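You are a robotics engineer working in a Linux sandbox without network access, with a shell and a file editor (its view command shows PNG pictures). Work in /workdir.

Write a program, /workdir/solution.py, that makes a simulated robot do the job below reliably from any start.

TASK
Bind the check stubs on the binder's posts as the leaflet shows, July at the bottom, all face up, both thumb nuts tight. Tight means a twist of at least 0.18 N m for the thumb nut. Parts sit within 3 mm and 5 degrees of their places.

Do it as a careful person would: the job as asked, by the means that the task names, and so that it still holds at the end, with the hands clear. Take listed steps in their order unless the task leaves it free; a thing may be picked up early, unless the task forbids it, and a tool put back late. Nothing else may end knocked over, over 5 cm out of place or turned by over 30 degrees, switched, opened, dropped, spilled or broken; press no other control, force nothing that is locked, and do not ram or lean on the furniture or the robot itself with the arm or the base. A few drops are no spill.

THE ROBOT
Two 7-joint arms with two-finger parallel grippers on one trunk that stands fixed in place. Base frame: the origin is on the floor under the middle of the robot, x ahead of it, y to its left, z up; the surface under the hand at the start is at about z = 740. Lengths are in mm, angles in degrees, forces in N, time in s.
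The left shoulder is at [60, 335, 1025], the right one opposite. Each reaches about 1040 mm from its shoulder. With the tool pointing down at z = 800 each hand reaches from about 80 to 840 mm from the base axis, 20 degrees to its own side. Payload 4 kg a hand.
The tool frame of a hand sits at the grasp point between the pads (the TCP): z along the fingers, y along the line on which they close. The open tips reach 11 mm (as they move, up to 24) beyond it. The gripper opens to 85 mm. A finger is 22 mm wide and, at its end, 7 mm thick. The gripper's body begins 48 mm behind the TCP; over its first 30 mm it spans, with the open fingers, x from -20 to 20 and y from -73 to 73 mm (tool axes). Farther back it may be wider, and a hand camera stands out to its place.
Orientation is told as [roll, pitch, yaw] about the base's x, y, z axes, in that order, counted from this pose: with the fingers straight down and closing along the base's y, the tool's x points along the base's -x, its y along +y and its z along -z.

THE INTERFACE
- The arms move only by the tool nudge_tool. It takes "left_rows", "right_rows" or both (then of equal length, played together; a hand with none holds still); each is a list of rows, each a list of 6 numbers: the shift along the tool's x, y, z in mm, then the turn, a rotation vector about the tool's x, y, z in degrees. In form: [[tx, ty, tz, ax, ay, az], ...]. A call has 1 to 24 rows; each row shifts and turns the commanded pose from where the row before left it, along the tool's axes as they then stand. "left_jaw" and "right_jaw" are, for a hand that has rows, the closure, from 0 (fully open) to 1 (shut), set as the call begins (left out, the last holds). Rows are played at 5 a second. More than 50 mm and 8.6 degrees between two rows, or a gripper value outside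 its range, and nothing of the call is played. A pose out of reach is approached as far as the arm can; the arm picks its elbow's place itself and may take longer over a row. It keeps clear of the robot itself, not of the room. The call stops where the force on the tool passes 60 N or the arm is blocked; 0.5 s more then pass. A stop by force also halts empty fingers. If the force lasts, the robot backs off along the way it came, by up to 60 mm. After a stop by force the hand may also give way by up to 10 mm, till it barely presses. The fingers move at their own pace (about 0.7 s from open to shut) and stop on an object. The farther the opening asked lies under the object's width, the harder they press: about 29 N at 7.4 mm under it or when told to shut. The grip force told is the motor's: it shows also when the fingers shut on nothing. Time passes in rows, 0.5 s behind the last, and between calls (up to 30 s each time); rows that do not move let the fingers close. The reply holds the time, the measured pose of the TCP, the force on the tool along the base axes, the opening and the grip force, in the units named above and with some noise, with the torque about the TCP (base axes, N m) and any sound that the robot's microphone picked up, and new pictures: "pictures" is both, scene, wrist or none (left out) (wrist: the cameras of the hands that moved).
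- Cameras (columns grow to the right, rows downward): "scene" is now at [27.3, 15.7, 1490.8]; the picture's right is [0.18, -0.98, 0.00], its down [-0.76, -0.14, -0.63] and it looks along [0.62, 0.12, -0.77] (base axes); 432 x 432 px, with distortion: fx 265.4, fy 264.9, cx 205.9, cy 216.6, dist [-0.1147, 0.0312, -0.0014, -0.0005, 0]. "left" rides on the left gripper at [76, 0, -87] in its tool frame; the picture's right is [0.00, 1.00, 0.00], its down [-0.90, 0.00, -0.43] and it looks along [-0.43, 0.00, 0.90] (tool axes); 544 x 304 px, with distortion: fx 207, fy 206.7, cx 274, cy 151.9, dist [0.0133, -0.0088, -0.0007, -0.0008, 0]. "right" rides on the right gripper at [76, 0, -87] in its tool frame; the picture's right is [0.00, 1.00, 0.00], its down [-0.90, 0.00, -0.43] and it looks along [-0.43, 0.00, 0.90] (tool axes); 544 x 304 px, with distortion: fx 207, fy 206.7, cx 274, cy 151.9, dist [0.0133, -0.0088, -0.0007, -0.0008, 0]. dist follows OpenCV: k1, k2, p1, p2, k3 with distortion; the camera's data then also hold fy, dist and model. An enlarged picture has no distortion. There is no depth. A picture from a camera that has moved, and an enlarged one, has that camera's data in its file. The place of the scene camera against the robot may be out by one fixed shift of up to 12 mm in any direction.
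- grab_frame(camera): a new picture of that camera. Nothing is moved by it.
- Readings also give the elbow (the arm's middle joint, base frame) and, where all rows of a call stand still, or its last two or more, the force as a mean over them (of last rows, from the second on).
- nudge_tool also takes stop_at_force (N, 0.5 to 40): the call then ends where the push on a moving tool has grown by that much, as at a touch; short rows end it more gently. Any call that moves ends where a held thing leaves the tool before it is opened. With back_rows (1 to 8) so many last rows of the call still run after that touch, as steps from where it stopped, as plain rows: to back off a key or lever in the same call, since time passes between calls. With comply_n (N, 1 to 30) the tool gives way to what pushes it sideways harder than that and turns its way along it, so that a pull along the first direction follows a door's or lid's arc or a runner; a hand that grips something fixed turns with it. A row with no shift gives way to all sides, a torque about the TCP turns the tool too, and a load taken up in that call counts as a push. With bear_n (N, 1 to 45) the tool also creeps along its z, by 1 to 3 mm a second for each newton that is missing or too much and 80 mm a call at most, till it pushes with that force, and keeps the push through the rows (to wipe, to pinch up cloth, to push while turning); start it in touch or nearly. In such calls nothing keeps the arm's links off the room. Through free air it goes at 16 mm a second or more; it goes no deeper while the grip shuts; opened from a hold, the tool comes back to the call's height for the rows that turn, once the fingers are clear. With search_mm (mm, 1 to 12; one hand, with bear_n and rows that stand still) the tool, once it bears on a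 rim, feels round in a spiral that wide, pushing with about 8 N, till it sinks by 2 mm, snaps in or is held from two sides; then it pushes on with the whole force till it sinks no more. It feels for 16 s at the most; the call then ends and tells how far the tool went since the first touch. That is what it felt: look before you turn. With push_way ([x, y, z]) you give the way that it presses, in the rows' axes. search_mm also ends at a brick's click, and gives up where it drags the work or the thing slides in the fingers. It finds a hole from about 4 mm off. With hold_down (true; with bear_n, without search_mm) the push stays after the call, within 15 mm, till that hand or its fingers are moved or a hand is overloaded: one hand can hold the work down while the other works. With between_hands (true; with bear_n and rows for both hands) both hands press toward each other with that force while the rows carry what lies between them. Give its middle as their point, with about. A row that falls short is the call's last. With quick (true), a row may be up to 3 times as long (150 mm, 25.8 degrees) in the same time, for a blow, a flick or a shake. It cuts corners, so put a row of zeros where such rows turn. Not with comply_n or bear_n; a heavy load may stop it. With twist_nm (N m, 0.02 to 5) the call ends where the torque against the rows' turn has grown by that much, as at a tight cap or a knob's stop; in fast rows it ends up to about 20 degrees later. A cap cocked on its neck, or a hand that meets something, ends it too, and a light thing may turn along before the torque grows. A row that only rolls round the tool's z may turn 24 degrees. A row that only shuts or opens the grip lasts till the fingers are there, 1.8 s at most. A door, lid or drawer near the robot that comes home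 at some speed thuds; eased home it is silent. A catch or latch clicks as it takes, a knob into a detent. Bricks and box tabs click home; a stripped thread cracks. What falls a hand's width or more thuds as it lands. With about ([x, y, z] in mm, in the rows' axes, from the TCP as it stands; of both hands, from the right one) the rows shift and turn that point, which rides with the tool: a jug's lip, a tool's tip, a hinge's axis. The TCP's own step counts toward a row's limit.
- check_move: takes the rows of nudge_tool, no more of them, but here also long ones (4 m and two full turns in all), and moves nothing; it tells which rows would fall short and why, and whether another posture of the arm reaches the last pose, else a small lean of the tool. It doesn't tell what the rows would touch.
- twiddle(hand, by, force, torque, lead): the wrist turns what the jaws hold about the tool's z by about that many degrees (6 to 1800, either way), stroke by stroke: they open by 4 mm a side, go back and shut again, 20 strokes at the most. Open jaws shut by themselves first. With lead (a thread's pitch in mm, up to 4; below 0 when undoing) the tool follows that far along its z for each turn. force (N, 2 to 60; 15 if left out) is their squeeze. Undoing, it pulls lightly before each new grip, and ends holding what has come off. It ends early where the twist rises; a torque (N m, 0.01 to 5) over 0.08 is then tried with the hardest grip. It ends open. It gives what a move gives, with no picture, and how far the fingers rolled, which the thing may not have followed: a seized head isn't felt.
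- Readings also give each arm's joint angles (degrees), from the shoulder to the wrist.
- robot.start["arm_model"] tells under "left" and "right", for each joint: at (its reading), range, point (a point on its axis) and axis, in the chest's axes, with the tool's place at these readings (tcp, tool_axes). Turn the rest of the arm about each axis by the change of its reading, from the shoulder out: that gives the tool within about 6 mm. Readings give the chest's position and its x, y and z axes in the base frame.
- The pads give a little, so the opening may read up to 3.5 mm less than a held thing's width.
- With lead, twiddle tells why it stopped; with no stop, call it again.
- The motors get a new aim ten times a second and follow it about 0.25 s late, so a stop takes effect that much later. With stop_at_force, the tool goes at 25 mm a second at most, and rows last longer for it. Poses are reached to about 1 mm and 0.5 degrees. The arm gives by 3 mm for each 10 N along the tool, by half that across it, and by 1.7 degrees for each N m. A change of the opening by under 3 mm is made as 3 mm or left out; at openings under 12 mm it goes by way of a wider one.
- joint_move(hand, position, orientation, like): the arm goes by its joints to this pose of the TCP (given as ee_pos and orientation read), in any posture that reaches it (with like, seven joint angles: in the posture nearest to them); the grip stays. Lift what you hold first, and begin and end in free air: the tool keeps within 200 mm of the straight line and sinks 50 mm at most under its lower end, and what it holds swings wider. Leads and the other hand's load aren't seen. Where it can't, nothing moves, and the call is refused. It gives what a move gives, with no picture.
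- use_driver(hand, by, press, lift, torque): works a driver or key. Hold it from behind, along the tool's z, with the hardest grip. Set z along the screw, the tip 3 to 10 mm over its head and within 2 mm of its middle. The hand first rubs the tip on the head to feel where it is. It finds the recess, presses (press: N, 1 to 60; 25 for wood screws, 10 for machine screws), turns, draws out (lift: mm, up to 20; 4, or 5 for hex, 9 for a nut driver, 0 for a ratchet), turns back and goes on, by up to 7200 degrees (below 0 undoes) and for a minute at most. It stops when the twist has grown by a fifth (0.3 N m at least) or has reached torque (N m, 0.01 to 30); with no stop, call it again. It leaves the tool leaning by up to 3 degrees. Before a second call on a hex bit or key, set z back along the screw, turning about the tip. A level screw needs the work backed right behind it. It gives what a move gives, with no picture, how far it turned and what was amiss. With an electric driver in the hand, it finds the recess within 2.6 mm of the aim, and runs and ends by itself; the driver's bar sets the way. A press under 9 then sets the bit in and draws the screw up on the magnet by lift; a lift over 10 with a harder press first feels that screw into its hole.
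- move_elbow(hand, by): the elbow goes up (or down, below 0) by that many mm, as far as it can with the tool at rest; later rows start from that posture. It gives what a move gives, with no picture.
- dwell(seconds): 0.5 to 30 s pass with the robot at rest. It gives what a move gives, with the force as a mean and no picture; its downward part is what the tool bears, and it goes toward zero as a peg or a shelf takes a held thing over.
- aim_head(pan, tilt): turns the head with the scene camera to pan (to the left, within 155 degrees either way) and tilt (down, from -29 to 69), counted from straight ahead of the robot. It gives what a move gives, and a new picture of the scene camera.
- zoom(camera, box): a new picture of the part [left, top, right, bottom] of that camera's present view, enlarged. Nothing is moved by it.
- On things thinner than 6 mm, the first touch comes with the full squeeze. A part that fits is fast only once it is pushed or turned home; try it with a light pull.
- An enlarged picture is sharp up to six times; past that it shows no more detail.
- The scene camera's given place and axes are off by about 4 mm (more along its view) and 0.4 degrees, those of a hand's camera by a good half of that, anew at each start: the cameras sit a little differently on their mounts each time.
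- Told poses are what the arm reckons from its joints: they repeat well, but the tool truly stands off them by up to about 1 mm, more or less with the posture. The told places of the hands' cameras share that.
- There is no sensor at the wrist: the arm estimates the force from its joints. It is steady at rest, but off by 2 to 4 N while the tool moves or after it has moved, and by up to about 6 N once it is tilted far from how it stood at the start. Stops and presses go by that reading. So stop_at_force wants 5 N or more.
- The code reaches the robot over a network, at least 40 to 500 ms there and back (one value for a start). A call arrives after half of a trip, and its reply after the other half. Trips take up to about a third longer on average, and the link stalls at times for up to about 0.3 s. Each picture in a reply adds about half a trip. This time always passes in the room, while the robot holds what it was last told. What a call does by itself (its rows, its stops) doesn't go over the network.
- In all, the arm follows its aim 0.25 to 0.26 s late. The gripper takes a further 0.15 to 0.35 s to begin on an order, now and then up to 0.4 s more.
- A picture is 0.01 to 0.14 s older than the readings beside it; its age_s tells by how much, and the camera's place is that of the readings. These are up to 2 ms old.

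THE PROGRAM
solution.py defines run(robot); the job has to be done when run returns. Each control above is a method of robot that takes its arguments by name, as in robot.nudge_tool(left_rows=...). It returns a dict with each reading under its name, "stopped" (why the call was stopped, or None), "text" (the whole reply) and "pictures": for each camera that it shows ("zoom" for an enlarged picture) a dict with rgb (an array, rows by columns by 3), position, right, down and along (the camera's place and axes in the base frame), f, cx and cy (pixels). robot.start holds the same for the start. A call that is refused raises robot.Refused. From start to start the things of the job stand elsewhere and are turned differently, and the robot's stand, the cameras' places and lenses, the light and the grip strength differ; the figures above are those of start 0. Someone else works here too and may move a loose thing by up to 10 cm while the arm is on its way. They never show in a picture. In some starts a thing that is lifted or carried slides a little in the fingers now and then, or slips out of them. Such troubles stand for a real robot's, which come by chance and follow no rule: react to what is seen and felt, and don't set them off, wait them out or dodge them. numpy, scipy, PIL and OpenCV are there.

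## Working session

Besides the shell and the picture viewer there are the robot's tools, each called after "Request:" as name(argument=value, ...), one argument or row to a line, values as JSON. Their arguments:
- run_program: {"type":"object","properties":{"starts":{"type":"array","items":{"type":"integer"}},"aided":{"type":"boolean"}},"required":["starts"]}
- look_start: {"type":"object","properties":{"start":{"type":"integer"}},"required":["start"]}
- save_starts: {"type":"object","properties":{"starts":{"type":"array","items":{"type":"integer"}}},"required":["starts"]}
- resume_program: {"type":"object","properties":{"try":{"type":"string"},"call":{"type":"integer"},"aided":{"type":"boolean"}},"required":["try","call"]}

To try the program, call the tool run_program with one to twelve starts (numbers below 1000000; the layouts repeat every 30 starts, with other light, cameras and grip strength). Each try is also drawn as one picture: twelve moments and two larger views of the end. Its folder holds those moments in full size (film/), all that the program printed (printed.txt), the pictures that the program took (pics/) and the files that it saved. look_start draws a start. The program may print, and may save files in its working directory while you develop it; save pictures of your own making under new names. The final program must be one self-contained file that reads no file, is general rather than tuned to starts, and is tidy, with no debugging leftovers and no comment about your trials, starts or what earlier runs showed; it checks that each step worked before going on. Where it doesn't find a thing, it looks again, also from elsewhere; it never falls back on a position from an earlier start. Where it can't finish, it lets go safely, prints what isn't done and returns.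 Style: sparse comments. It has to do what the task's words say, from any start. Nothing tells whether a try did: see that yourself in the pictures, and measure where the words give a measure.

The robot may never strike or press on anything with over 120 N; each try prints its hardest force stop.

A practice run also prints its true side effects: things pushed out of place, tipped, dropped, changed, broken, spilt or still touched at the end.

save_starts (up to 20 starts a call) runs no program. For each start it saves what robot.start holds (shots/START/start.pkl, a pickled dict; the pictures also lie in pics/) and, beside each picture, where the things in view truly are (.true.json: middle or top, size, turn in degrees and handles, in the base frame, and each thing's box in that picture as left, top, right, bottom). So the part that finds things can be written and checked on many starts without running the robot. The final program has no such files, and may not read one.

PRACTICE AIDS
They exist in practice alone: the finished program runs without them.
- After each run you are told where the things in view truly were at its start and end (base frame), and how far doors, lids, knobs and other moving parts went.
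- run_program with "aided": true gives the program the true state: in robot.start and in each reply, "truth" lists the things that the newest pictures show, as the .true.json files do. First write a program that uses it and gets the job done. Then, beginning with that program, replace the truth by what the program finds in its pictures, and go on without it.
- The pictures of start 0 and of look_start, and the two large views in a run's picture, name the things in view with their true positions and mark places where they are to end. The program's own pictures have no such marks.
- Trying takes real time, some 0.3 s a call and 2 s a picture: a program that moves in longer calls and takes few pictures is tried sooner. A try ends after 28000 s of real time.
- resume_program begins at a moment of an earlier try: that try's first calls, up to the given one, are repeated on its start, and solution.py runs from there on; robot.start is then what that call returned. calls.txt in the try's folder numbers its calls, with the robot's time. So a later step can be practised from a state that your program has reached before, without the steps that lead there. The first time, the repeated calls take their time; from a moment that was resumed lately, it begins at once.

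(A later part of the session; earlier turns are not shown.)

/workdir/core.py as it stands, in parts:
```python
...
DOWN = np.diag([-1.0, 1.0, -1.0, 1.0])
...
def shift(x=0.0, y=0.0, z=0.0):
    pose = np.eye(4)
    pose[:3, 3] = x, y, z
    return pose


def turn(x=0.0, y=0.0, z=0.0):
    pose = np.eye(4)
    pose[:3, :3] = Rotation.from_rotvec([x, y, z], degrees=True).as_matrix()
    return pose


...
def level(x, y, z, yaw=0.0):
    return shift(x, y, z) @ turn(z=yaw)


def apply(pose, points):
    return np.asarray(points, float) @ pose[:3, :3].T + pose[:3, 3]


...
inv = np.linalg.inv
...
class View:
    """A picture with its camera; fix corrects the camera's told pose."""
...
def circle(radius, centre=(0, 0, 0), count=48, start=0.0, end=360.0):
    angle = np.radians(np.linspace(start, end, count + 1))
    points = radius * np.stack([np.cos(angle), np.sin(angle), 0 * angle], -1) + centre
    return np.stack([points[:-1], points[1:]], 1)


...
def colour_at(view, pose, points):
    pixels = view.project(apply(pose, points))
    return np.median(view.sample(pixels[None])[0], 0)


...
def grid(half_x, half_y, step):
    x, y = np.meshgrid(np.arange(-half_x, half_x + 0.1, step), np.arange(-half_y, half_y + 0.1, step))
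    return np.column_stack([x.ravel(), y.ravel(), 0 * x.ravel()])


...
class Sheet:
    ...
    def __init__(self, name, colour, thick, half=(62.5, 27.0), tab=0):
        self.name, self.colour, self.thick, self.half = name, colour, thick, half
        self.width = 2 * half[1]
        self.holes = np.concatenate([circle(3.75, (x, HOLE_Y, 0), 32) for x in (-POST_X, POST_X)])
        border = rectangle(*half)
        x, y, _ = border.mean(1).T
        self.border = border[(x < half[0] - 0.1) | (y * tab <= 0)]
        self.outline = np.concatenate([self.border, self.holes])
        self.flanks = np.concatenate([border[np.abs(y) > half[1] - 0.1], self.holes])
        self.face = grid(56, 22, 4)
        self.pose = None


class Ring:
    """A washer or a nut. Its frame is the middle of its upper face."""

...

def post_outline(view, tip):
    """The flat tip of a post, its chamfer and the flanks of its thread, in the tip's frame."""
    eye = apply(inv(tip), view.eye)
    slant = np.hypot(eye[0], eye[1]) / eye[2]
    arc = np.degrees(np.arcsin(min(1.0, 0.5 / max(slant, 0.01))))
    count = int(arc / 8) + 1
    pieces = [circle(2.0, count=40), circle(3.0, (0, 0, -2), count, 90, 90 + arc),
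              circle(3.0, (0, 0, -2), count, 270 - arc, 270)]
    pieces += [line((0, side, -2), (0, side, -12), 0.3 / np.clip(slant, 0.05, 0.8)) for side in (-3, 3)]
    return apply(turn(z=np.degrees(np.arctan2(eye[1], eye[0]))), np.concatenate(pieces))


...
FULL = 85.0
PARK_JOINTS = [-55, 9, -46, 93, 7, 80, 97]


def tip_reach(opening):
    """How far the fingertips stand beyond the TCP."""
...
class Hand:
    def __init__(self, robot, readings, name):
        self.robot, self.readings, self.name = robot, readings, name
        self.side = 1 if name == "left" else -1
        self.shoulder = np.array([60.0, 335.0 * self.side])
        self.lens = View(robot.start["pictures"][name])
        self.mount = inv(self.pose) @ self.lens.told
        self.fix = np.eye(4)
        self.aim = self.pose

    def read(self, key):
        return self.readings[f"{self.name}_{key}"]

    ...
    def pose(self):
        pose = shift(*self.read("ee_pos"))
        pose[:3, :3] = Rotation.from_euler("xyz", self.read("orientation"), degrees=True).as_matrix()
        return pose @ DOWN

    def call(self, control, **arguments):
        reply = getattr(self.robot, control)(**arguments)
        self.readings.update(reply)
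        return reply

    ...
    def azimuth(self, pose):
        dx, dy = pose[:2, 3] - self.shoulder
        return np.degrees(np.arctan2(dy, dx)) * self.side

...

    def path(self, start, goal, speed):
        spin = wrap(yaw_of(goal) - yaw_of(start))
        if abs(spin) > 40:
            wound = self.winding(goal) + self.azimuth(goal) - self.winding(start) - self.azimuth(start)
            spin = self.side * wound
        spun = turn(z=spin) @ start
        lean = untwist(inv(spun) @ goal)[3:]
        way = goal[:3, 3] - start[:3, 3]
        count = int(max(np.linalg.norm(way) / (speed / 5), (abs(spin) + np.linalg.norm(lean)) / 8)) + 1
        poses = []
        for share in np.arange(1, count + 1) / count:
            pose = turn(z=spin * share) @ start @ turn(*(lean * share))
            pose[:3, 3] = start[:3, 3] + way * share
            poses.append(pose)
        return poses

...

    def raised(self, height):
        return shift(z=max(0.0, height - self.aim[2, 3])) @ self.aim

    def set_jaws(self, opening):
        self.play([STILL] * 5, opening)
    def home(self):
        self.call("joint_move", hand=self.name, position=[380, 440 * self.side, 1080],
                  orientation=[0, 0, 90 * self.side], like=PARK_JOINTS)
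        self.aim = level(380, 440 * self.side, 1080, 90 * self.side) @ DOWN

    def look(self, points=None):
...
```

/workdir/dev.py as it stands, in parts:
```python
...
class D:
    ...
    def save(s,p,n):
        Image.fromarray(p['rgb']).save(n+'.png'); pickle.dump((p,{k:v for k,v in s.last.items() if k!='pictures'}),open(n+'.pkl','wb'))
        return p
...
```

```bash
cd /workdir && cat exp7.py exp8.py viz.py mont.py tr.py t4.py; ls runs | tail -30; nproc
```

```text
from exp6 import *
def run(robot):
    B,H=resume(robot,'/workdir/runs/009_start0/state.pkl'); h=H['right']
    xy=np.array([545.9,117.0]); z=855
    az=h.azimuth(h.pose)
    def at(w,z): return level(*xy,z,h.side*(w+az))@DOWN
    def st(): return f"z {h.read('ee_pos')[2]} fz {h.read('force')[2]:5.1f} M {h.read('moment')[2]:5.2f} o {h.read('opening')}"
    w=226
    for by,step in [(-5,2.6)]*6+[(5,2.6)]*8:
        if w+by>310: w-=270
        h.play([STILL]*3,38); h.move(at(w,z)); h.settle(at(w,z),1.0) if abs(h.pose[2,3]-z)>1 else 0; h.play([STILL]*4,0); a=st()
        s=roll(h,by,step,bear_n=11); c=st(); m=h.read('moment')[2]
        h.play([STILL]*2,38); d=st(); y=tr2(robot); w+=by
        print(f'{by} w {h.winding(h.pose):.0f} | {a} | {c} | {d} | diff {m-h.read("moment")[2]:.2f}',y,s or '')
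        h.aim=level(*xy,h.pose[2,3],h.side*(w+az))@DOWN
from exp1 import *
AREA=[(x,y,TABLE) for x in (190,1000) for y in (-640,0,640)]+[(1000,0,900)]
def run(robot):
    rd=dict(robot.start); H={n:Hand(robot,rd,n) for n in ('left','right')}
    for h in H.values(): h.home()
    r=robot.aim_head(pan=0,tilt=52); T=list(r.get('truth',[]))
    out={}
    whole=View(r['pictures']['scene'])
    out['whole']=whole.picture
    out['scene']=panorama(robot,'scene',whole,AREA,900)
    for n,h in H.items():
        h.move(level(540,230*h.side,1000,90*h.side)@DOWN,speed=240)
        out[n]=panorama(robot,n,h.look(),AREA,380)
        h.move(level(380,440*h.side,1080,90*h.side)@DOWN,speed=240)
    out['truth']=T
    pickle.dump(out,open('survey.pkl','wb'))
import cv2, numpy as np, pickle
from core import *
from mont import mont
def L(n):
    p=pickle.load(open(n if n.endswith('.pkl') else n+'.pkl','rb'))
    return p[0] if isinstance(p,tuple) else p
def over(view,items,scale=1,text=''):
    im=cv2.resize(view.rgb.astype(np.uint8),None,fx=scale,fy=scale,interpolation=cv2.INTER_CUBIC)
    for pose,outline in items:
        for u,v in (view.project(apply(pose,outline.mean(1)))+.5)*scale-.5:
            cv2.circle(im,(int(u*16),int(v*16)),12,(255,0,0),-1,cv2.LINE_AA,4)
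    if text: cv2.putText(im,text,(3,14),0,.5,(255,255,0),1)
    return im
import sys
from PIL import Image
import numpy as np
def mont(files,cols,out='/workdir/pics/a.png',scale=1):
    ims=[Image.open(f).convert('RGB') if isinstance(f,str) else Image.fromarray(f) for f in files]
    w=max(i.width for i in ims); h=max(i.height for i in ims)
    rows=(len(ims)+cols-1)//cols
    M=Image.new('RGB',(w*cols,h*rows))
    for k,i in enumerate(ims): M.paste(i,((k%cols)*w,(k//cols)*h))
    if scale!=1: M=M.resize((int(M.width*scale),int(M.height*scale)),Image.LANCZOS)
    M.save(out)
if __name__=='__main__':
    d=sys.argv[1]
    mont([f'{d}/{n}.png' for n in sys.argv[4:]],int(sys.argv[2]),scale=float(sys.argv[3]))
import json,sys,pickle
def truth(s):
    out=[]
    for c in ['scene','left','right']:
        d=json.load(open(f'/workdir/shots/{s}/pics/000_{c}.true.json'))
        for t in d['things']:
            t={k:v for k,v in t.items() if k!='box'}
            if t not in out: out.append(t)
    return out
if __name__=='__main__':
    for s in map(int,sys.argv[1:]):
        d=pickle.load(open(f'shots/{s}/start.pkl','rb'))
        print('---',s,d['left_ee_pos'],d['right_ee_pos'],d['chest position'],d['head pan, tilt'])
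        for t in sorted(truth(s),key=lambda t:t['name']):
            print('  ',t['name'][:22].ljust(22),t['centre'],t['size'],t['yaw'],t['tilt'],t['foot_top_z'],{k:v for k,v in t.items() if k not in('name','centre','size','yaw','tilt','foot_top_z')} or '')
import pickle,glob,time,sys
from core import *
from mont import mont
from viz import over
from tr import truth
ims=[]
W=Ring('washer',(150,150,160),6,10.5); N=Ring('nut',(130,90,20),14,13)
for f in sorted(glob.glob('runs/02[34]_start*/survey.pkl')):
    s=int(f.split('start')[1][:2])%30; d=pickle.load(open(f,'rb')); v=View(d['scene']); T=truth(s)
    t0=time.time(); L,ls=find_leaflet(v); t1=time.time()
    B,bs=find_binder(v,L); t2=time.time()
    b=[t for t in T if t['name']=='binder back'][0]; P=B@shift(0,-16)
    free=lambda p: not behind_leaflet(v,L,p) and apart(p,P)>45
    S=make_sheets(); F=find_sheets(v,S,free); t3=time.time()
    e=[]
    for sh,n,x in zip(S,('july','august','september','third','october','november','december','fourth','binder cover'),F):
        t=[t for t in T if t['name'].startswith(n)]
        e.append('none' if x is None else f"{np.linalg.norm(x[0][:2,3]-t[0]['centre'][:2]):.0f}/{x[1]:.2f}/{colour_gap(x[2],sh.colour):.2f}" if t else '?')
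    print(s,f'leaf {ls:.2f} binder {bs:.2f}',np.round(P[:2,3]-b['centre'][:2]),round(wrap(yaw_of(P)-b['yaw'])),*e,f'{t1-t0:.1f} {t2-t1:.1f} {t3-t2:.1f}')
    for r,n in ((W,'post washer'),(N,'thumb nut')):
        tt=[t['centre'][:2] for t in T if t['name']==n]
        print('     ',n,[(round(float(sc),2),int(min(np.linalg.norm(p[:2,3]-q) for q in tt))) for p,sc in find_rings(v,r,free)[:5]])
    o=np.concatenate([line(a,b,6) for a,b in zip(LEAFLET,np.roll(LEAFLET,-1,0))])
    im=over(v,[(L,o)]); u=v.project(apply(L,LEAFLET)); lo=np.maximum(u.min(0)-20,0).astype(int); hi=(u.max(0)+20).astype(int)
    ims.append(im[lo[1]:hi[1],lo[0]:hi[0]])
mont(ims,4,scale=.7)
005_start2
006_start2
007_start2
008_start2
009_start0
010_start0
011_start0
012_start0
013_start0
014_start0
015_start0
016_start0
017_start0
018_start0
019_start0
020_start0
021_start0
022_start0
023_start30
023_start48
024_start61
024_start63
024_start65
024_start66
024_start69
024_start74
024_start76
024_start79
024_start86
024_start89
2
```

View /workdir/start0/pics/000_scene.png

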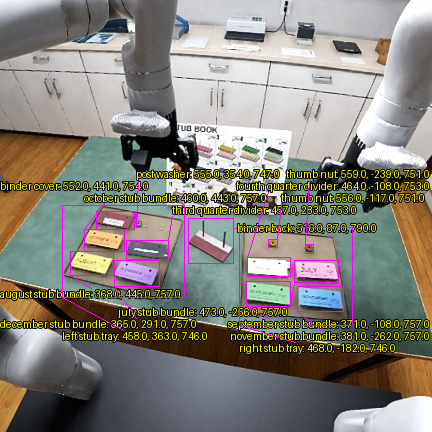

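```bash
cd /workdir && python3 -c "
import pickle
from PIL import Image
d=pickle.load(open('runs/024_start89/survey.pkl','rb'))
Image.fromarray(d['scene']['rgb']).save('pics/a.png'); print(d['scene']['rgb'].shape)
d=pickle.load(open('runs/023_start48/survey.pkl','rb'))
Image.fromarray(d['scene']['rgb']).save('pics/b.png'); print(d['scene']['rgb'].shape)
"; python3 tr.py 18 29; cat exp6.py | head -60
```

```text
(757, 1454, 3)
(824, 1555, 3)
--- 18 [450.7, 91.7, 1080.5] [472.6, -268.7, 1066.5] [-0.1, -0.1, 1024.6] [-3.9, 57.8]
   august stub bundle     [528.0, 350.0, 757.0] [125.0, 54.0, 11.0] -90.0 0 [752.0, 763.0] 
   binder back            [665.0, -1.0, 790.0] [137.0, 66.0, 100.0] -74.0 0 [740.0, 840.0] 
   binder cover           [712.0, 350.0, 754.0] [127.0, 56.0, 4.0] -90.0 0 [752.0, 756.0] 
   december stub bundle   [528.0, 196.0, 757.0] [125.0, 54.0, 11.0] -93.0 0 [752.0, 763.0] 
   fourth quarter divider [619.0, -210.0, 753.0] [137.0, 54.0, 2.0] -93.0 0 [752.0, 754.0] 
   july stub bundle       [607.0, -358.0, 757.0] [125.0, 54.0, 11.0] -93.0 0 [752.0, 763.0] 
   left stub tray         [620.0, 270.0, 746.0] [320.0, 300.0, 12.0] -90.0 0 [740.0, 752.0] 
   november stub bundle   [515.0, -350.0, 757.0] [125.0, 54.0, 11.0] -96.0 0 [752.0, 763.0] 
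   october stub bundle    [620.0, 350.0, 757.0] [125.0, 54.0, 11.0] -89.0 0 [752.0, 763.0] 
   post washer            [829.0, 258.0, 743.0] [21.0, 21.0, 6.0] -89.0 0 [740.0, 746.0] 
   post washer            [723.0, 182.0, 747.0] [21.0, 21.0, 6.0] 158.0 0 [744.0, 750.0] 
   right stub tray        [612.0, -284.0, 746.0] [320.0, 300.0, 12.0] -95.0 0 [740.0, 752.0] 
   september stub bundle  [527.0, -197.0, 757.0] [125.0, 54.0, 11.0] -97.0 0 [752.0, 763.0] 
   third quarter divider  [620.0, 190.0, 753.0] [137.0, 54.0, 2.0] -87.0 0 [752.0, 754.0] 
   thumb nut              [707.0, -196.0, 751.0] [26.0, 26.0, 14.0] 72.0 0 [744.0, 758.0] 
   thumb nut              [669.0, -328.0, 751.0] [26.0, 26.0, 14.0] -169.0 0 [744.0, 758.0] 
--- 29 [538.3, 74.6, 1047.9] [455.9, -475.0, 1025.3] [-0.1, -0.0, 1024.8] [-6.9, 52.9]
   august stub bundle     [426.0, 222.0, 757.0] [125.0, 54.0, 11.0] -89.0 0 [752.0, 763.0] 
   binder back            [551.0, -110.0, 790.0] [137.0, 66.0, 100.0] 78.0 0 [740.0, 840.0] 
   binder cover           [610.0, 225.0, 754.0] [127.0, 56.0, 4.0] -89.0 0 [752.0, 756.0] 
   december stub bundle   [429.0, 68.0, 757.0] [125.0, 54.0, 11.0] -92.0 0 [752.0, 763.0] 
   fourth quarter divider [520.0, -296.0, 753.0] [137.0, 54.0, 2.0] -88.0 0 [752.0, 754.0] 
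   july stub bundle       [520.0, -444.0, 757.0] [125.0, 54.0, 11.0] -88.0 0 [752.0, 763.0] 
   left stub tray         [519.0, 144.0, 746.0] [320.0, 300.0, 12.0] -89.0 0 [740.0, 752.0] 
   november stub bundle   [428.0, -444.0, 757.0] [125.0, 54.0, 11.0] -91.0 0 [752.0, 763.0] 
   october stub bundle    [518.0, 224.0, 757.0] [125.0, 54.0, 11.0] -88.0 0 [752.0, 763.0] 
   post washer            [636.0, 87.0, 747.0] [21.0, 21.0, 6.0] 138.0 0 [744.0, 750.0] 
   post washer            [824.0, 121.0, 743.0] [21.0, 21.0, 6.0] 36.0 0 [740.0, 746.0] 
   right stub tray        [520.0, -370.0, 746.0] [320.0, 300.0, 12.0] -90.0 0 [740.0, 752.0] 
   september stub bundle  [428.0, -290.0, 757.0] [125.0, 54.0, 11.0] -92.0 0 [752.0, 763.0] 
   third quarter divider  [521.0, 64.0, 753.0] [137.0, 54.0, 2.0] -86.0 0 [752.0, 754.0] 
   thumb nut              [607.0, -334.0, 751.0] [26.0, 26.0, 14.0] 105.0 0 [744.0, 758.0] 
   thumb nut              [640.0, -470.0, 751.0] [26.0, 26.0, 14.0] -6.0 0 [744.0, 758.0] 
from exp5 import *
def ser(h,n=4):
    return [h.read('moment')[2]]+[h.call('dwell',seconds=0.5)[h.name+'_moment'][2] for _ in range(n)]
def tr2(robot):
    T=robot.grab_frame(camera='right')['truth']
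    return [(t['yaw']) for n in('thumb nut','binder back') for t in T if (t['name']==n and t['centre'][2]>780)]
def run(robot):
    B,H=resume(robot,'/workdir/runs/009_start0/state.pkl'); h=H['right']
    xy=h.pose[:2,3]; z=h.pose[2,3]
    az=h.azimuth(h.pose)
    def at(w,z): return level(*xy,z,h.side*(w+az))@DOWN
    h.play([STILL]*4,38); h.move(at(25-12,z)); h.play([STILL]*4,0); pm(h,'shut')
    for k,by in enumerate([45]*9):
        roll(h,by,5,bear_n=12); f=h.read('force')[2]; o=h.read('opening'); g=h.read('gripper_force'); t=[l for l in h.readings['text'].split('\n') if 'crack' in l]; a=ser(h,3 if k%3==2 else 0); 
        h.play([STILL]*3,38); b=ser(h,1); y=tr2(robot)
        print(f'{k} w {h.winding(h.pose):.1f} o {o} {g} fz {f} held {a} open {b} diff {a[0]-b[0]:.3f}',y,h.read('ee_pos'),t)
        h.aim=h.pose; h.move(at(h.winding(h.pose),z)); h.move(at(13+45*(k%3),z)); h.play([STILL]*4,0)
```

View /workdir/pics/a.png

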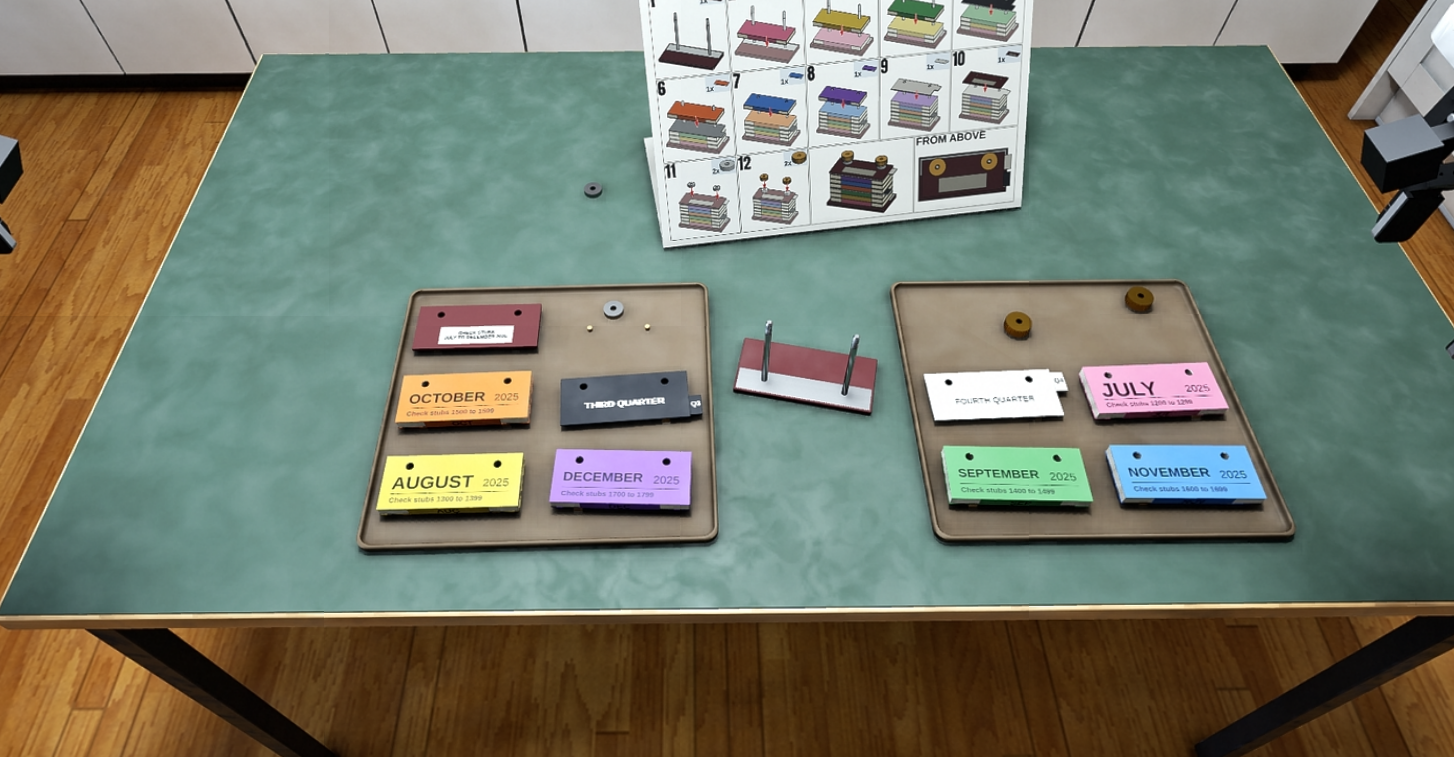

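View /workdir/pics/b.png

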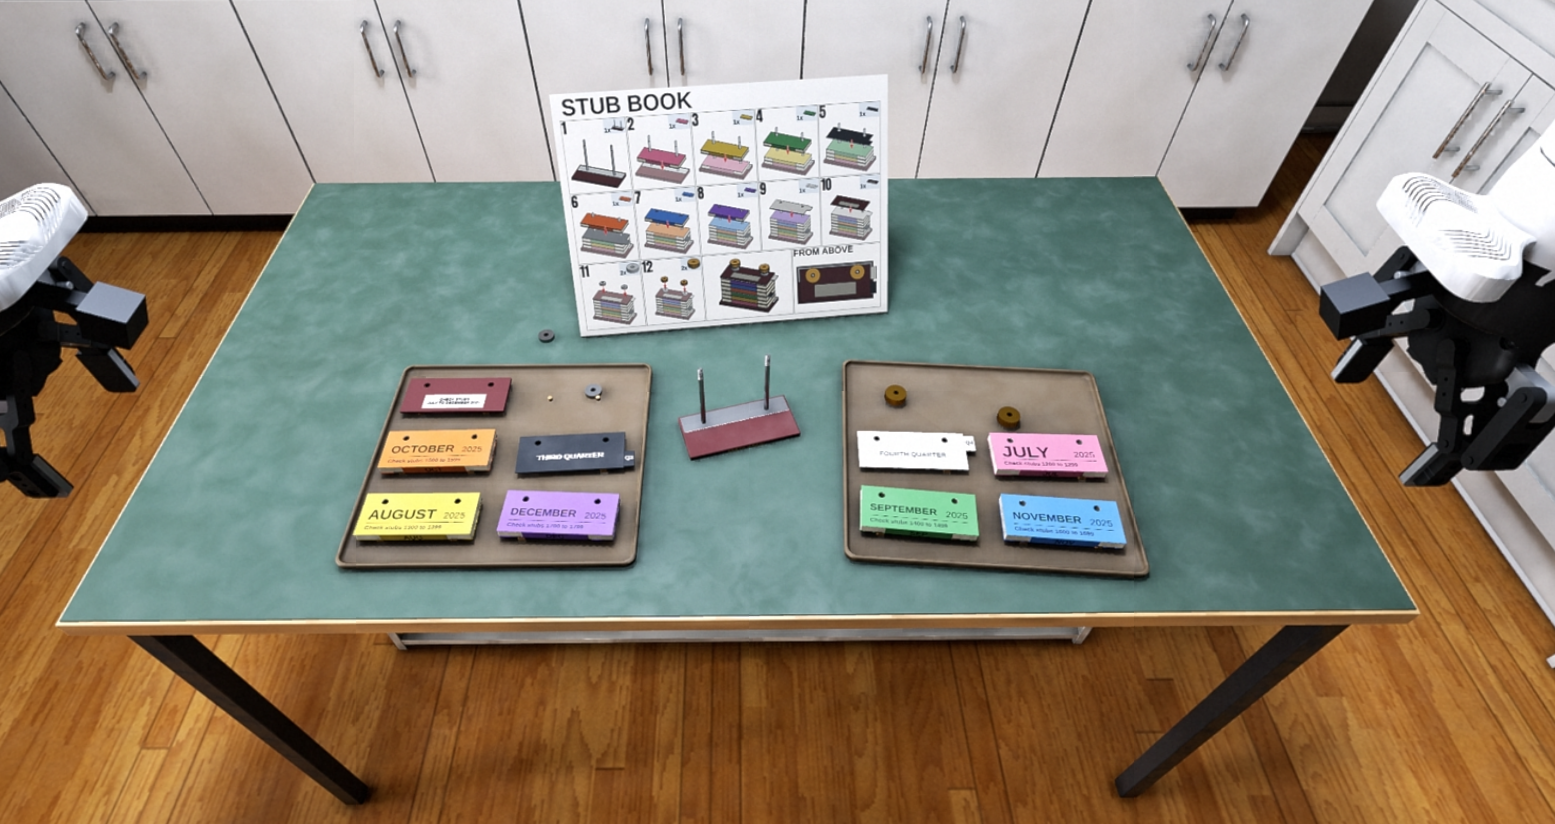

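```bash
cd /workdir && cat exp4.py exp5.py | head -70; for r in 019 020 021 022; do echo == $r; grep -v '^ *$' runs/${r}_start0/printed.txt | cut -c1-200 | head -22; done; ls runs/022_start0 runs/022_start0/pics | head -20
```

```text
from exp2 import *
def txt(r): return ' | '.join(l for l in r['text'].split('\n') if not l.startswith(('left','chest','head','right_elbow','right_joint')))
def resume(robot,path):
    B,st=pickle.load(open(path,'rb'))
    robot.start['pictures']={n:robot.grab_frame(camera=n)['pictures'][n] for n in ('left','right')}
    rd=dict(robot.start); H={n:Hand(robot,rd,n) for n in ('left','right')}
    for n,h in H.items(): h.mount,h.fix=st[n][:2]
    return B,H
def tru(robot,h):
    T=robot.grab_frame(camera='scene')['truth']+robot.grab_frame(camera='right')['truth']
    print('   ',{(t['name'],*t['centre'],t['yaw'],t['tilt']) for t in T if (t['name'] in('thumb nut','binder back','post washer') and t['centre'][2]>780)})
def run(robot):
    B,H=resume(robot,'/workdir/runs/009_start0/state.pkl'); h=H['right']; s=Ring('nut',13,14,3.3)
    h.move(shift(z=8)@h.pose)
    hold=shift(z=tip_reach(26)-12.5)@DOWN
    P=h.pose@hold; v=h.look(corners(P,s.half,4)); P,q=fit([(v,s.outline)],P,(3,3,3,2,2,0),(3,1.5,.8,.5,.3,.3)); print(u(inv(h.pose@hold)@P),q)
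    hold=inv(h.pose)@level(*P[:3,3],yaw_of(P))
    goal=level(*(B@shift(-40))[:2,3],854,yaw_of(P))
    h.settle(shift(z=3)@goal@inv(hold)); pr(h,'near')
    h.move(shift(z=-12)@goal@inv(hold),speed=5,stop_at_force=6); pr(h,'enter'); print('nut bottom',(h.pose@hold)[2,3]-14)
    tru(robot,h)
    for i in range(4):
        r=h.call('twiddle',hand='right',by=720,lead=1.0,force=20); print(txt(r)); tru(robot,h)
from exp4 import *
def pm(h,t):
    r=h.readings
    print(f"t={r['t']} {t}:",h.read('ee_pos'),'w',round(h.winding(h.pose),1),'F',h.read('force'),'Mz',h.read('moment')[2],'o',h.read('opening'),h.read('gripper_force'),(r['stopped'] or '')[:60], [l for l in r['text'].split('\n') if 'sound' in l or 'heard' in l] or '')
def tru(robot):
    T=robot.grab_frame(camera='right')['truth']
    print('   ',sorted({(t['name'][:6],*t['centre'],t['yaw']) for t in T if (t['name'] in('thumb nut','binder back') and t['centre'][2]>780)}))
def roll(h,by,step,**o):
    n=int(abs(by)/step)+1
    return h.play([[0,0,0,0,0,by/n]]*n,**o)
def run(robot):
    B,H=resume(robot,'/workdir/runs/009_start0/state.pkl'); h=H['right']
    xy=h.pose[:2,3]; z=h.pose[2,3]
    az=h.azimuth(h.pose)
    def at(w,z): return level(*xy,z,h.side*(w+az))@DOWN
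    total=0
    for k in range(7):
        w0=h.winding(h.pose)
        if k:
            h.play([STILL]*3,38); roll(h,-(w0-25),23); h.move(at(25,z)); w0=25
        h.play([STILL]*4,0)
        st=roll(h,305-w0,23); pm(h,f'stroke {k}')
        total+=h.winding(h.pose)-w0; z=858.5-total/360
    print('   total',total); tru(robot)
    h.play([STILL]*3,38); roll(h,-280,23); h.move(at(25,z+2)); h.play([STILL]*4,0); pm(h,'ready')
== 019
12 3 w 110.8 o 24.2 24.6 29.0 fz 11.7 m0 0.05 held [0.34] open [0.01] diff 0.330 [-178.0, -116.0] [546.7, 117.4, 855.6]
12 5 w 114.0 o 24.2 24.6 28.6 fz 12.7 m0 0.03 held [0.34] open [-0.01] diff 0.350 [-179.0, -116.0] [546.6, 117.2, 845.9]
12 8 w 117.2 o 24.2 25.0 28.9 fz 10.3 m0 -0.03 held [0.42] open [0.07] diff 0.350 [-179.0, -116.0] [546.0, 117.4, 845.5]
12 12 w 120.8 o 24.2 25.4 28.8 fz 9.7 m0 0.0 held [0.29] open [0.02] diff 0.270 [-179.0, -116.0] [545.6, 116.6, 845.7]
12 16 w 125.4 o 24.2 25.7 29.0 fz 8.9 m0 -0.07 held [0.19] open [-0.07] diff 0.260 [-179.0, -116.0] [545.2, 117.2, 845.6]
7 5 w 113.2 o 24.2 24.6 28.6 fz 6.8 m0 -0.08 held [0.38] open [-0.04] diff 0.420 [-180.0, -117.0] [545.2, 116.9, 848.5]
7 8 w 117.6 o 24.2 24.2 28.7 fz 7.9 m0 -0.15 held [0.13] open [-0.09] diff 0.220 [175.0, -123.0] [544.9, 118.3, 850.4]
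7 12 w 120.9 o 25.0 24.2 28.9 fz 5.6 m0 -0.04 held [0.33] open [-0.01] diff 0.340 [170.0, -127.0] [545.4, 116.8, 849.6]
16 5 w 114.3 o 25.4 24.6 28.9 fz 14.1 m0 0.0 held [-0.02] open [-0.05] diff 0.030 [172.0, -127.0] [547.2, 114.3, 847.5]
16 8 w 116.5 o 25.4 24.2 29.0 fz 15.4 m0 0.05 held [0.35] open [0.11] diff 0.240 [172.0, -127.0] [546.5, 117.1, 843.6]
0 3 w 112.3 o 25.0 25.0 29.2 fz -0.2 m0 -0.03 held [0.03] open [0.05] diff -0.020 [172.0, -127.0] [546.4, 117.6, 844.2]
0 5 w 113.8 o 25.4 24.6 29.4 fz -0.8 m0 -0.06 held [-0.04] open [0.02] diff -0.060 [173.0, -127.0] [545.7, 117.0, 855.9]
0 8 w 116.9 o 25.4 24.2 28.5 fz 0.5 m0 0.06 held [0.14] open [0.04] diff 0.100 [172.0, -127.0] [545.7, 117.0, 856.1]
== 020
3.5 60 w 118.9 | z 856.6 fz 0.7 M -0.06 o 24.6 | z 856.5 fz 4.5 M -0.06 o 24.6 | z 856.2 fz 0.1 M 0.05 o 24.2 | z 856.2 fz -0.1 M 0.1 o 38.2 | diff -0.05 [-53.0, -115.0] True
3.5 60 w 159.6 | z 856.6 fz 1.0 M 0.02 o 26.1 | z 856.6 fz 5.9 M 0.06 o 26.1 | z 855.2 fz 3.7 M 0.13 o 24.2 | z 855.2 fz -0.4 M -0.02 o 38.2 | diff 0.15 [-93.0, -115.0] False
3.5 60 w 134.9 | z 853.4 fz 0.1 M -0.04 o 25.7 | z 853.4 fz 5.6 M -0.01 o 25.7 | z 852.8 fz 1.1 M 0.07 o 24.2 | z 852.8 fz 0.8 M 0.09 o 38.2 | diff -0.02 [-114.0, -115.0] True
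3.5 60 w 124.1 | z 855.7 fz 0.2 M -0.05 o 25.4 | z 855.7 fz 5.9 M -0.05 o 25.4 | z 855.6 fz -1.5 M 0.01 o 25.4 | z 855.6 fz -1.5 M 0.01 o 37.8 | diff 0.00 [-141.0, -115.0] True
3.5 60 w 123.8 | z 856.0 fz -1.0 M 0.12 o 25.7 | z 855.9 fz 3.3 M 0.08 o 25.7 | z 855.0 fz 1.2 M 0.05 o 24.2 | z 855.0 fz 0.6 M 0.06 o 38.2 | diff -0.01 [-148.0, -115.0] True
3.5 40 w 139.8 | z 855.8 fz -0.2 M 0.05 o 26.1 | z 855.8 fz 4.1 M 0.05 o 26.1 | z 854.5 fz 3.0 M 0.21 o 24.2 | z 851.8 fz -1.7 M -0.03 o 38.2 | diff 0.24 [-163.0, -115.0] False
2.5 40 w 140.2 | z 856.3 fz 0.5 M 0.1 o 25.0 | z 856.3 fz 3.6 M 0.11 o 25.0 | z 855.2 fz 0.6 M 0.17 o 25.7 | z 853.7 fz 0.5 M 0.05 o 38.2 | diff 0.12 [-178.0, -115.0] False
3.5 -2 w 98.3 | z 856.0 fz -0.7 M 0.01 o 25.4 | z 856.0 fz 3.3 M 0.01 o 25.4 | z 856.0 fz 4.2 M -0.16 o 25.4 | z 856.0 fz -0.2 M -0.01 o 37.8 | diff -0.15 [-176.0, -115.0] False
3.5 -4 w 95.7 | z 853.3 fz -0.1 M 0.01 o 25.0 | z 853.3 fz 6.0 M -0.06 o 25.0 | z 853.3 fz 6.1 M -0.2 o 25.0 | z 853.3 fz 0.7 M 0.0 o 37.8 | diff -0.20 [-172.0, -115.0] False
3.5 -8 w 92.4 | z 852.1 fz -2.3 M -0.01 o 24.6 | z 852.1 fz 2.5 M 0.0 o 24.6 | z 852.1 fz 4.7 M -0.21 o 24.6 | z 852.1 fz -1.0 M -0.05 o 38.2 | diff -0.16 [-165.0, -115.0] False
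3.5 -20 w 80.1 | z 852.5 fz -0.8 M -0.01 o 24.6 | z 852.4 fz 4.4 M -0.01 o 24.6 | z 852.2 fz 4.9 M -0.16 o 24.2 | z 852.2 fz -0.5 M 0.01 o 38.2 | diff -0.17 [-150.0, -115.0] False
== 021
270 w 295 | z 854.7 fz   0.9 M  0.04 o 25.4 | z 852.9 fz   9.2 M  0.07 o 24.2 | z 852.9 fz  -2.3 M  0.01 o 38.2 | diff 0.06 [86.0, -115.0] 
27 w 52 | z 854.6 fz   0.1 M -0.03 o 24.2 | z 854.4 fz  11.4 M  0.08 o 24.2 | z 854.4 fz  -0.8 M  0.03 o 38.2 | diff 0.05 [59.0, -115.0] 
27 w 79 | z 855.1 fz  -1.0 M -0.01 o 24.2 | z 854.8 fz  10.5 M  0.05 o 24.2 | z 854.8 fz  -1.1 M -0.02 o 38.2 | diff 0.07 [32.0, -115.0] 
27 w 106 | z 855.0 fz  -1.9 M  0.02 o 24.2 | z 854.7 fz  11.6 M  0.11 o 24.2 | z 854.6 fz  -2.2 M  0.00 o 38.2 | diff 0.11 [5.0, -115.0] 
27 w 133 | z 855.3 fz   0.4 M -0.12 o 24.2 | z 855.1 fz  10.0 M  0.08 o 24.2 | z 855.1 fz  -0.9 M -0.02 o 38.2 | diff 0.10 [-22.0, -115.0] 
27 w 160 | z 855.6 fz  -1.6 M  0.04 o 24.2 | z 855.3 fz  11.0 M  0.10 o 24.2 | z 855.3 fz  -0.5 M -0.02 o 38.2 | diff 0.12 [-48.0, -115.0] 
27 w 187 | z 855.2 fz   0.6 M  0.05 o 24.2 | z 855.0 fz   9.9 M  0.15 o 24.2 | z 855.0 fz  -2.0 M  0.02 o 38.2 | diff 0.13 [-75.0, -115.0] 
27 w 214 | z 855.1 fz  -2.1 M  0.05 o 24.2 | z 855.1 fz  11.5 M  0.02 o 24.6 | z 855.0 fz  -1.0 M -0.11 o 38.2 | diff 0.13 [-102.0, -115.0] 
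27 w 241 | z 855.1 fz  -0.8 M -0.09 o 24.6 | z 855.0 fz  11.2 M  0.09 o 24.6 | z 855.0 fz  -0.8 M -0.06 o 38.2 | diff 0.15 [-128.0, -115.0] 
27 w 267 | z 855.1 fz  -0.8 M -0.04 o 24.6 | z 853.7 fz  10.5 M  0.24 o 25.4 | z 853.7 fz  -0.5 M -0.08 o 37.8 | diff 0.32 [-149.0, -116.0] 
27 w 295 | z 855.5 fz  -2.4 M  0.06 o 25.4 | z 852.0 fz   7.9 M  0.16 o 25.4 | z 852.0 fz  -0.4 M  0.14 o 38.2 | diff 0.02 [-149.0, -116.0] 
27 w 52 | z 855.0 fz  -0.4 M  0.04 o 25.4 | z 852.3 fz   7.5 M  0.20 o 25.7 | z 852.3 fz  -2.0 M -0.04 o 37.4 | diff 0.24 [-149.0, -116.0] 
27 w 79 | z 855.7 fz  -0.3 M  0.03 o 25.7 | z 852.5 fz   7.2 M -0.01 o 24.2 | z 852.4 fz  -0.6 M -0.08 o 38.2 | diff 0.07 [-150.0, -116.0] 
27 w 106 | z 855.0 fz  -0.8 M -0.02 o 24.2 | z 852.0 fz   6.3 M  0.17 o 26.1 | z 852.0 fz  -0.6 M  0.01 o 37.8 | diff 0.16 [-150.0, -116.0] 
27 w 132 | z 855.2 fz   0.7 M  0.07 o 26.1 | z 852.7 fz   7.7 M  0.36 o 25.4 | z 852.8 fz  -1.6 M  0.03 o 37.8 | diff 0.33 [-150.0, -116.0] 
27 w 160 | z 855.6 fz  -0.5 M  0.07 o 25.4 | z 852.5 fz   7.7 M  0.11 o 25.4 | z 852.5 fz  -0.2 M  0.07 o 38.2 | diff 0.04 [-151.0, -117.0] 
27 w 186 | z 855.6 fz   1.2 M -0.07 o 25.7 | z 852.8 fz   9.2 M  0.19 o 25.7 | z 852.7 fz   1.0 M -0.05 o 37.4 | diff 0.24 [-151.0, -117.0] 
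27 w 214 | z 855.6 fz   0.4 M -0.02 o 25.7 | z 853.0 fz   7.4 M  0.12 o 24.6 | z 853.0 fz   0.0 M  0.09 o 38.2 | diff 0.03 [-150.0, -117.0] 
27 w 241 | z 855.3 fz  -1.5 M -0.09 o 24.2 | z 852.7 fz   9.1 M  0.28 o 25.7 | z 852.7 fz  -0.7 M  0.04 o 37.4 | diff 0.24 [-159.0, -125.0] 
-3 w 238 | z 855.1 fz  -0.9 M  0.04 o 25.7 | z 854.8 fz  11.5 M  0.02 o 25.7 | z 854.7 fz   0.3 M  0.04 o 37.4 | diff -0.02 [-158.0, -125.0] 
-4 w 234 | z 855.5 fz  -0.7 M -0.09 o 25.7 | z 855.1 fz  10.4 M  0.03 o 25.4 | z 855.2 fz  -0.6 M  0.02 o 38.2 | diff 0.01 [-158.0, -126.0] 
-8 w 226 | z 854.9 fz  -0.5 M  0.07 o 25.4 | z 854.0 fz   9.2 M  0.12 o 24.6 | z 854.0 fz  -1.3 M  0.05 o 38.2 | diff 0.07 [-159.0, -126.0] 
== 022
-5 w 221 | z 854.7 fz  -0.9 M -0.04 o 24.6 | z 854.5 fz  10.5 M -0.16 o 24.2 | z 854.5 fz   0.1 M  0.00 o 38.2 | diff -0.16 [-156.0, -126.0] 
-5 w 216 | z 855.3 fz  -1.9 M  0.05 o 24.2 | z 855.2 fz  10.2 M -0.19 o 24.2 | z 855.2 fz  -1.7 M -0.05 o 38.2 | diff -0.14 [-152.0, -126.0] 
-5 w 211 | z 854.8 fz  -0.3 M -0.02 o 24.2 | z 854.7 fz  10.1 M -0.20 o 24.2 | z 854.8 fz  -0.6 M -0.04 o 38.2 | diff -0.16 [-147.0, -126.0] 
-5 w 206 | z 855.8 fz  -1.4 M -0.11 o 24.2 | z 855.8 fz  12.2 M -0.26 o 24.2 | z 855.5 fz  -0.5 M -0.12 o 38.2 | diff -0.14 [-142.0, -126.0] 
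-5 w 202 | z 854.7 fz  -1.7 M -0.02 o 24.6 | z 854.7 fz  13.0 M -0.11 o 24.6 | z 854.7 fz   0.4 M  0.03 o 38.2 | diff -0.14 [-138.0, -126.0] 
-5 w 196 | z 854.4 fz  -0.3 M -0.16 o 24.6 | z 854.4 fz  12.2 M -0.25 o 24.6 | z 854.4 fz   1.1 M -0.12 o 38.2 | diff -0.13 [-133.0, -126.0] 
5 w 200 | z 855.3 fz  -1.2 M -0.10 o 24.6 | z 855.1 fz   9.3 M  0.24 o 24.2 | z 855.1 fz  -1.1 M  0.11 o 38.2 | diff 0.13 [-135.0, -125.0] 
5 w 205 | z 854.4 fz  -0.3 M  0.00 o 24.2 | z 854.3 fz   9.3 M  0.18 o 24.2 | z 854.3 fz   0.1 M -0.02 o 38.2 | diff 0.20 [-139.0, -126.0] 
5 w 211 | z 855.3 fz  -2.2 M -0.07 o 24.6 | z 855.2 fz  12.6 M  0.15 o 24.6 | z 855.2 fz  -0.7 M -0.05 o 38.2 | diff 0.20 [-143.0, -126.0] 
5 w 215 | z 854.5 fz  -0.2 M  0.08 o 24.6 | z 854.4 fz   9.4 M  0.23 o 24.6 | z 854.4 fz  -1.7 M  0.05 o 38.2 | diff 0.18 [-147.0, -126.0] 
5 w 220 | z 855.1 fz  -1.0 M  0.03 o 24.6 | z 855.1 fz  11.6 M  0.16 o 24.6 | z 855.0 fz  -1.2 M -0.03 o 38.2 | diff 0.19 [-152.0, -126.0] 
5 w 226 | z 855.1 fz  -1.0 M  0.03 o 24.6 | z 855.1 fz  13.1 M  0.20 o 24.6 | z 855.1 fz   0.9 M -0.01 o 38.2 | diff 0.21 [-157.0, -126.0] 
5 w 230 | z 855.6 fz  -0.6 M  0.08 o 24.6 | z 855.3 fz   9.6 M  0.37 o 25.0 | z 855.3 fz  -1.0 M -0.01 o 37.4 | diff 0.38 [-160.0, -126.0] 
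5 w 235 | z 855.4 fz   1.6 M  0.00 o 25.0 | z 855.1 fz   6.1 M  0.31 o 25.4 | z 855.1 fz  -1.7 M -0.03 o 38.2 | diff 0.34 [-160.0, -126.0] 
runs/022_start0:
calls.txt
film
film.png
pics
printed.txt
solution.py

runs/022_start0/pics:
462_left.json
462_left.png
463_right.json
463_right.png
470_right.json
470_right.png
477_right.json
477_right.png
484_right.json
484_right.png
492_right.json
```

```bash
cd /workdir && cat > build.py <<'EOF'
import glob,sys,re
text=''.join(open(f).read() for f in sorted(glob.glob('/workdir/src/*.py'))).rstrip('\n')+'\n'
open('/workdir/core.py','w').write(text)
clean=''.join(l for l in text.splitlines(True) if not l.rstrip().endswith('# DBG'))
open('/workdir/final.py','w').write(clean)
EOF
python3 - <<'EOF'
import re
p='/workdir/src/30_things.py'
s=open(p).read()
s=s.replace('''        self.face = grid(56, 22, 4)
        self.pose = None
''','''        self.face = grid(56, 22, 4)
        self.depth = min(8.0, thick + 2.5)
        self.squeeze = self.width - (8 if thick > 5 else 4)
        self.res = 1.0
        self.slack = (5, 5, 8, 5, 5, 5)
''')
s=s.replace('''        self.outline = np.concatenate([self.border, self.holes])
        self.face = circle(0.65 * radius)[:, 0]
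        self.pose = None
''','''        self.outline = self.flanks = np.concatenate([self.border, self.holes])
        self.face = circle(0.65 * radius)[:, 0]
        self.depth = thick - 1.0
        self.squeeze = 0.0
        self.res = 0.35
        self.slack = (5, 5, 8, 3, 3, 0)
''')
s=s.replace('''def post_outline(view, tip):''','''def make_rings():
    return ([Ring("washer", (150, 150, 160), 6, 10.5) for _ in range(2)],
            [Ring("thumb nut", (130, 90, 20), 14, 13.0) for _ in range(2)])


def post_outline(view, tip):''')
open(p,'w').write(s)

p='/workdir/src/40_hand.py'
s=open(p).read()
s=s.replace('''PARK_JOINTS = [-55, 9, -46, 93, 7, 80, 97]
''','''PARK_JOINTS = [-55, 9, -46, 93, 7, 80, 97]
ARM = 727.0
WRIST = (0, 0, -309.5)
''')
s=s.replace('''        self.shoulder = np.array([60.0, 335.0 * self.side])
''','''        self.shoulder = shift(60, 335 * self.side, 1025)
        self.rest = level(380, 440 * self.side, 1080, 90 * self.side) @ DOWN
''')
s=s.replace('''        dx, dy = pose[:2, 3] - self.shoulder
''','''        dx, dy = pose[:2, 3] - self.shoulder[:2, 3]
''')
s=s.replace('''    def path(self, start, goal, speed):''','''    def upright(self, x, y, z, winding):
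        return level(x, y, z, self.side * (winding + self.azimuth(shift(x, y)))) @ DOWN

    def leaned(self, pose, pivot=None):
        """The pose, leant toward the shoulder as far as the arm's length asks."""
        pivot = shift(*(pose if pivot is None else pivot)[:3, 3]) @ turn(z=self.side * self.azimuth(pose))
        for angle in np.arange(0, 50, 0.5):
            leaning = pivot @ turn(y=-angle) @ inv(pivot) @ pose
            if np.linalg.norm(apply(leaning, WRIST) - self.shoulder[:3, 3]) <= ARM:
                break
        return leaning

    def path(self, start, goal, speed):''')
s=s.replace('''    def raised(self, height):
        return shift(z=max(0.0, height - self.aim[2, 3])) @ self.aim

''','''    def raised(self, pose, height):
        return self.leaned(shift(z=max(0.0, height - pose[2, 3])) @ pose)

''')
s=s.replace('''        self.call("joint_move", hand=self.name, position=[380, 440 * self.side, 1080],
                  orientation=[0, 0, 90 * self.side], like=PARK_JOINTS)
        self.aim = level(380, 440 * self.side, 1080, 90 * self.side) @ DOWN
''','''        self.call("joint_move", hand=self.name, position=self.rest[:3, 3].tolist(),
                  orientation=[0, 0, 90 * self.side], like=PARK_JOINTS)
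        self.aim = self.rest

    def holds(self, part):
        return self.read("gripper_force") > 3 and abs(self.read("opening") - part.width + 1) < 4
''')
open(p,'w').write(s)
EOF
grep -n "opening\|o " runs/012_start0/printed.txt | grep shut | cut -c1-190 | head -14; grep -n "lost" -B3 -A1 runs/01[012]_start0/printed.txt | cut -c1-220 | head -20
```

```text
(no output)
```

```bash
cd /workdir && grep -h "shut\|lost" runs/009_start0/printed.txt runs/01[01]_start0/printed.txt | cut -c1-230 | head -34; python3 - <<'EOF'
import pickle,glob
from core import *
for f in sorted(glob.glob('runs/009_start0/v*.pkl')):
    if 'tip' in f or 'held' in f: continue
    pic,fix,poses=pickle.load(open(f,'rb'))
    v=View(pic,fix); 
    print(f[-24:],colour_at(v,poses[0],grid(56,22,4) if 'wash' not in f and 'nut' not in f else circle(7)[:,0]).round())
EOF
```

```text
t=56.2 shut: [473.9, -256.1, 775.5] res [0.24, 0.46, -0.21, -0.2, 0.1, -0.08] F [1.9, 0.4, 0.6] o 53.8 27.9 
t=83.7 shut: [367.4, 445.0, 776.5] res [-0.31, 0.85, -1.21, -0.0, -0.1, -0.3] F [0.0, -0.1, 1.3] o 53.8 28.4 
t=114.5 shut: [371.4, -109.0, 776.2] res [0.24, -0.54, -0.91, -0.0, 0.2, 0.11] F [1.9, 2.5, 0.3] o 53.8 27.9 
t=144.4 shut: [455.2, 289.9, 769.2] res [-1.36, 1.14, 0.59, -0.1, -0.1, -0.03] F [-1.1, 0.1, 1.4] o 53.8 17.7 
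t=169.9 shut: [460.8, 441.9, 776.4] res [0.48, -0.54, -1.11, -0.1, -0.0, 0.01] F [1.7, 0.2, 0.6] o 53.8 28.5 
t=198.5 shut: [381.3, -262.7, 775.7] res [-0.18, -0.24, -0.41, -0.2, -0.4, 0.04] F [-0.5, 0.5, -0.3] o 53.8 28.7 
t=227.4 shut: [363.6, 290.6, 775.5] res [-0.12, 0.79, -0.21, -0.1, -0.0, 0.26] F [1.1, 0.2, 2.4] o 53.8 28.1 
t=254.0 shut: [463.9, -104.7, 771.1] res [-1.04, 0.12, -1.31, -0.4, -0.3, 0.03] F [1.6, 2.1, 0.9] o 53.8 19.9 
t=282.4 shut: [551.4, 440.3, 770.8] res [-0.3, 0.55, -1.44, -0.3, -0.1, 0.01] F [1.7, 0.1, 1.2] o 56.2 19.4 
t=310.8 shut: [554.0, 354.1, 771.2] res [0.29, 0.98, -1.31, -0.3, 0.6, -0.2] F [-1.1, -0.3, 1.1] o 20.7 28.7 
t=340.1 shut: [589.4, 380.9, 774.3] res [0.0, -0.0, 0.0, 0.0, 0.0, 0.0] F [0.7, 0.2, 1.6] o 12.9 0.0 stopped in row 3 (left hand): the held thing left the tool; the comman
t=370.9 shut: [557.8, -118.7, 769.4] res [-0.64, -1.02, 0.2, 0.3, -0.2, 0.2] F [1.5, 1.9, 0.2] o 26.1 27.9 
009_start0/v017_july.pkl [157.  83. 116.]
9_start0/v021_august.pkl [173. 151.  58.]
tart0/v025_september.pkl [40. 79. 49.]
09_start0/v029_third.pkl [40. 42. 49.]
_start0/v033_october.pkl [156.  74.  37.]
start0/v037_november.pkl [ 65. 113. 184.]
start0/v041_december.pkl [124.  89. 188.]
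9_start0/v045_fourth.pkl [155. 158. 164.]
t0/v049_binder cover.pkl [68. 34. 36.]
9_start0/v053_washer.pkl [109. 107. 106.]
9_start0/v057_washer.pkl [102.  98.  98.]
/009_start0/v061_nut.pkl [82. 53.  9.]
```

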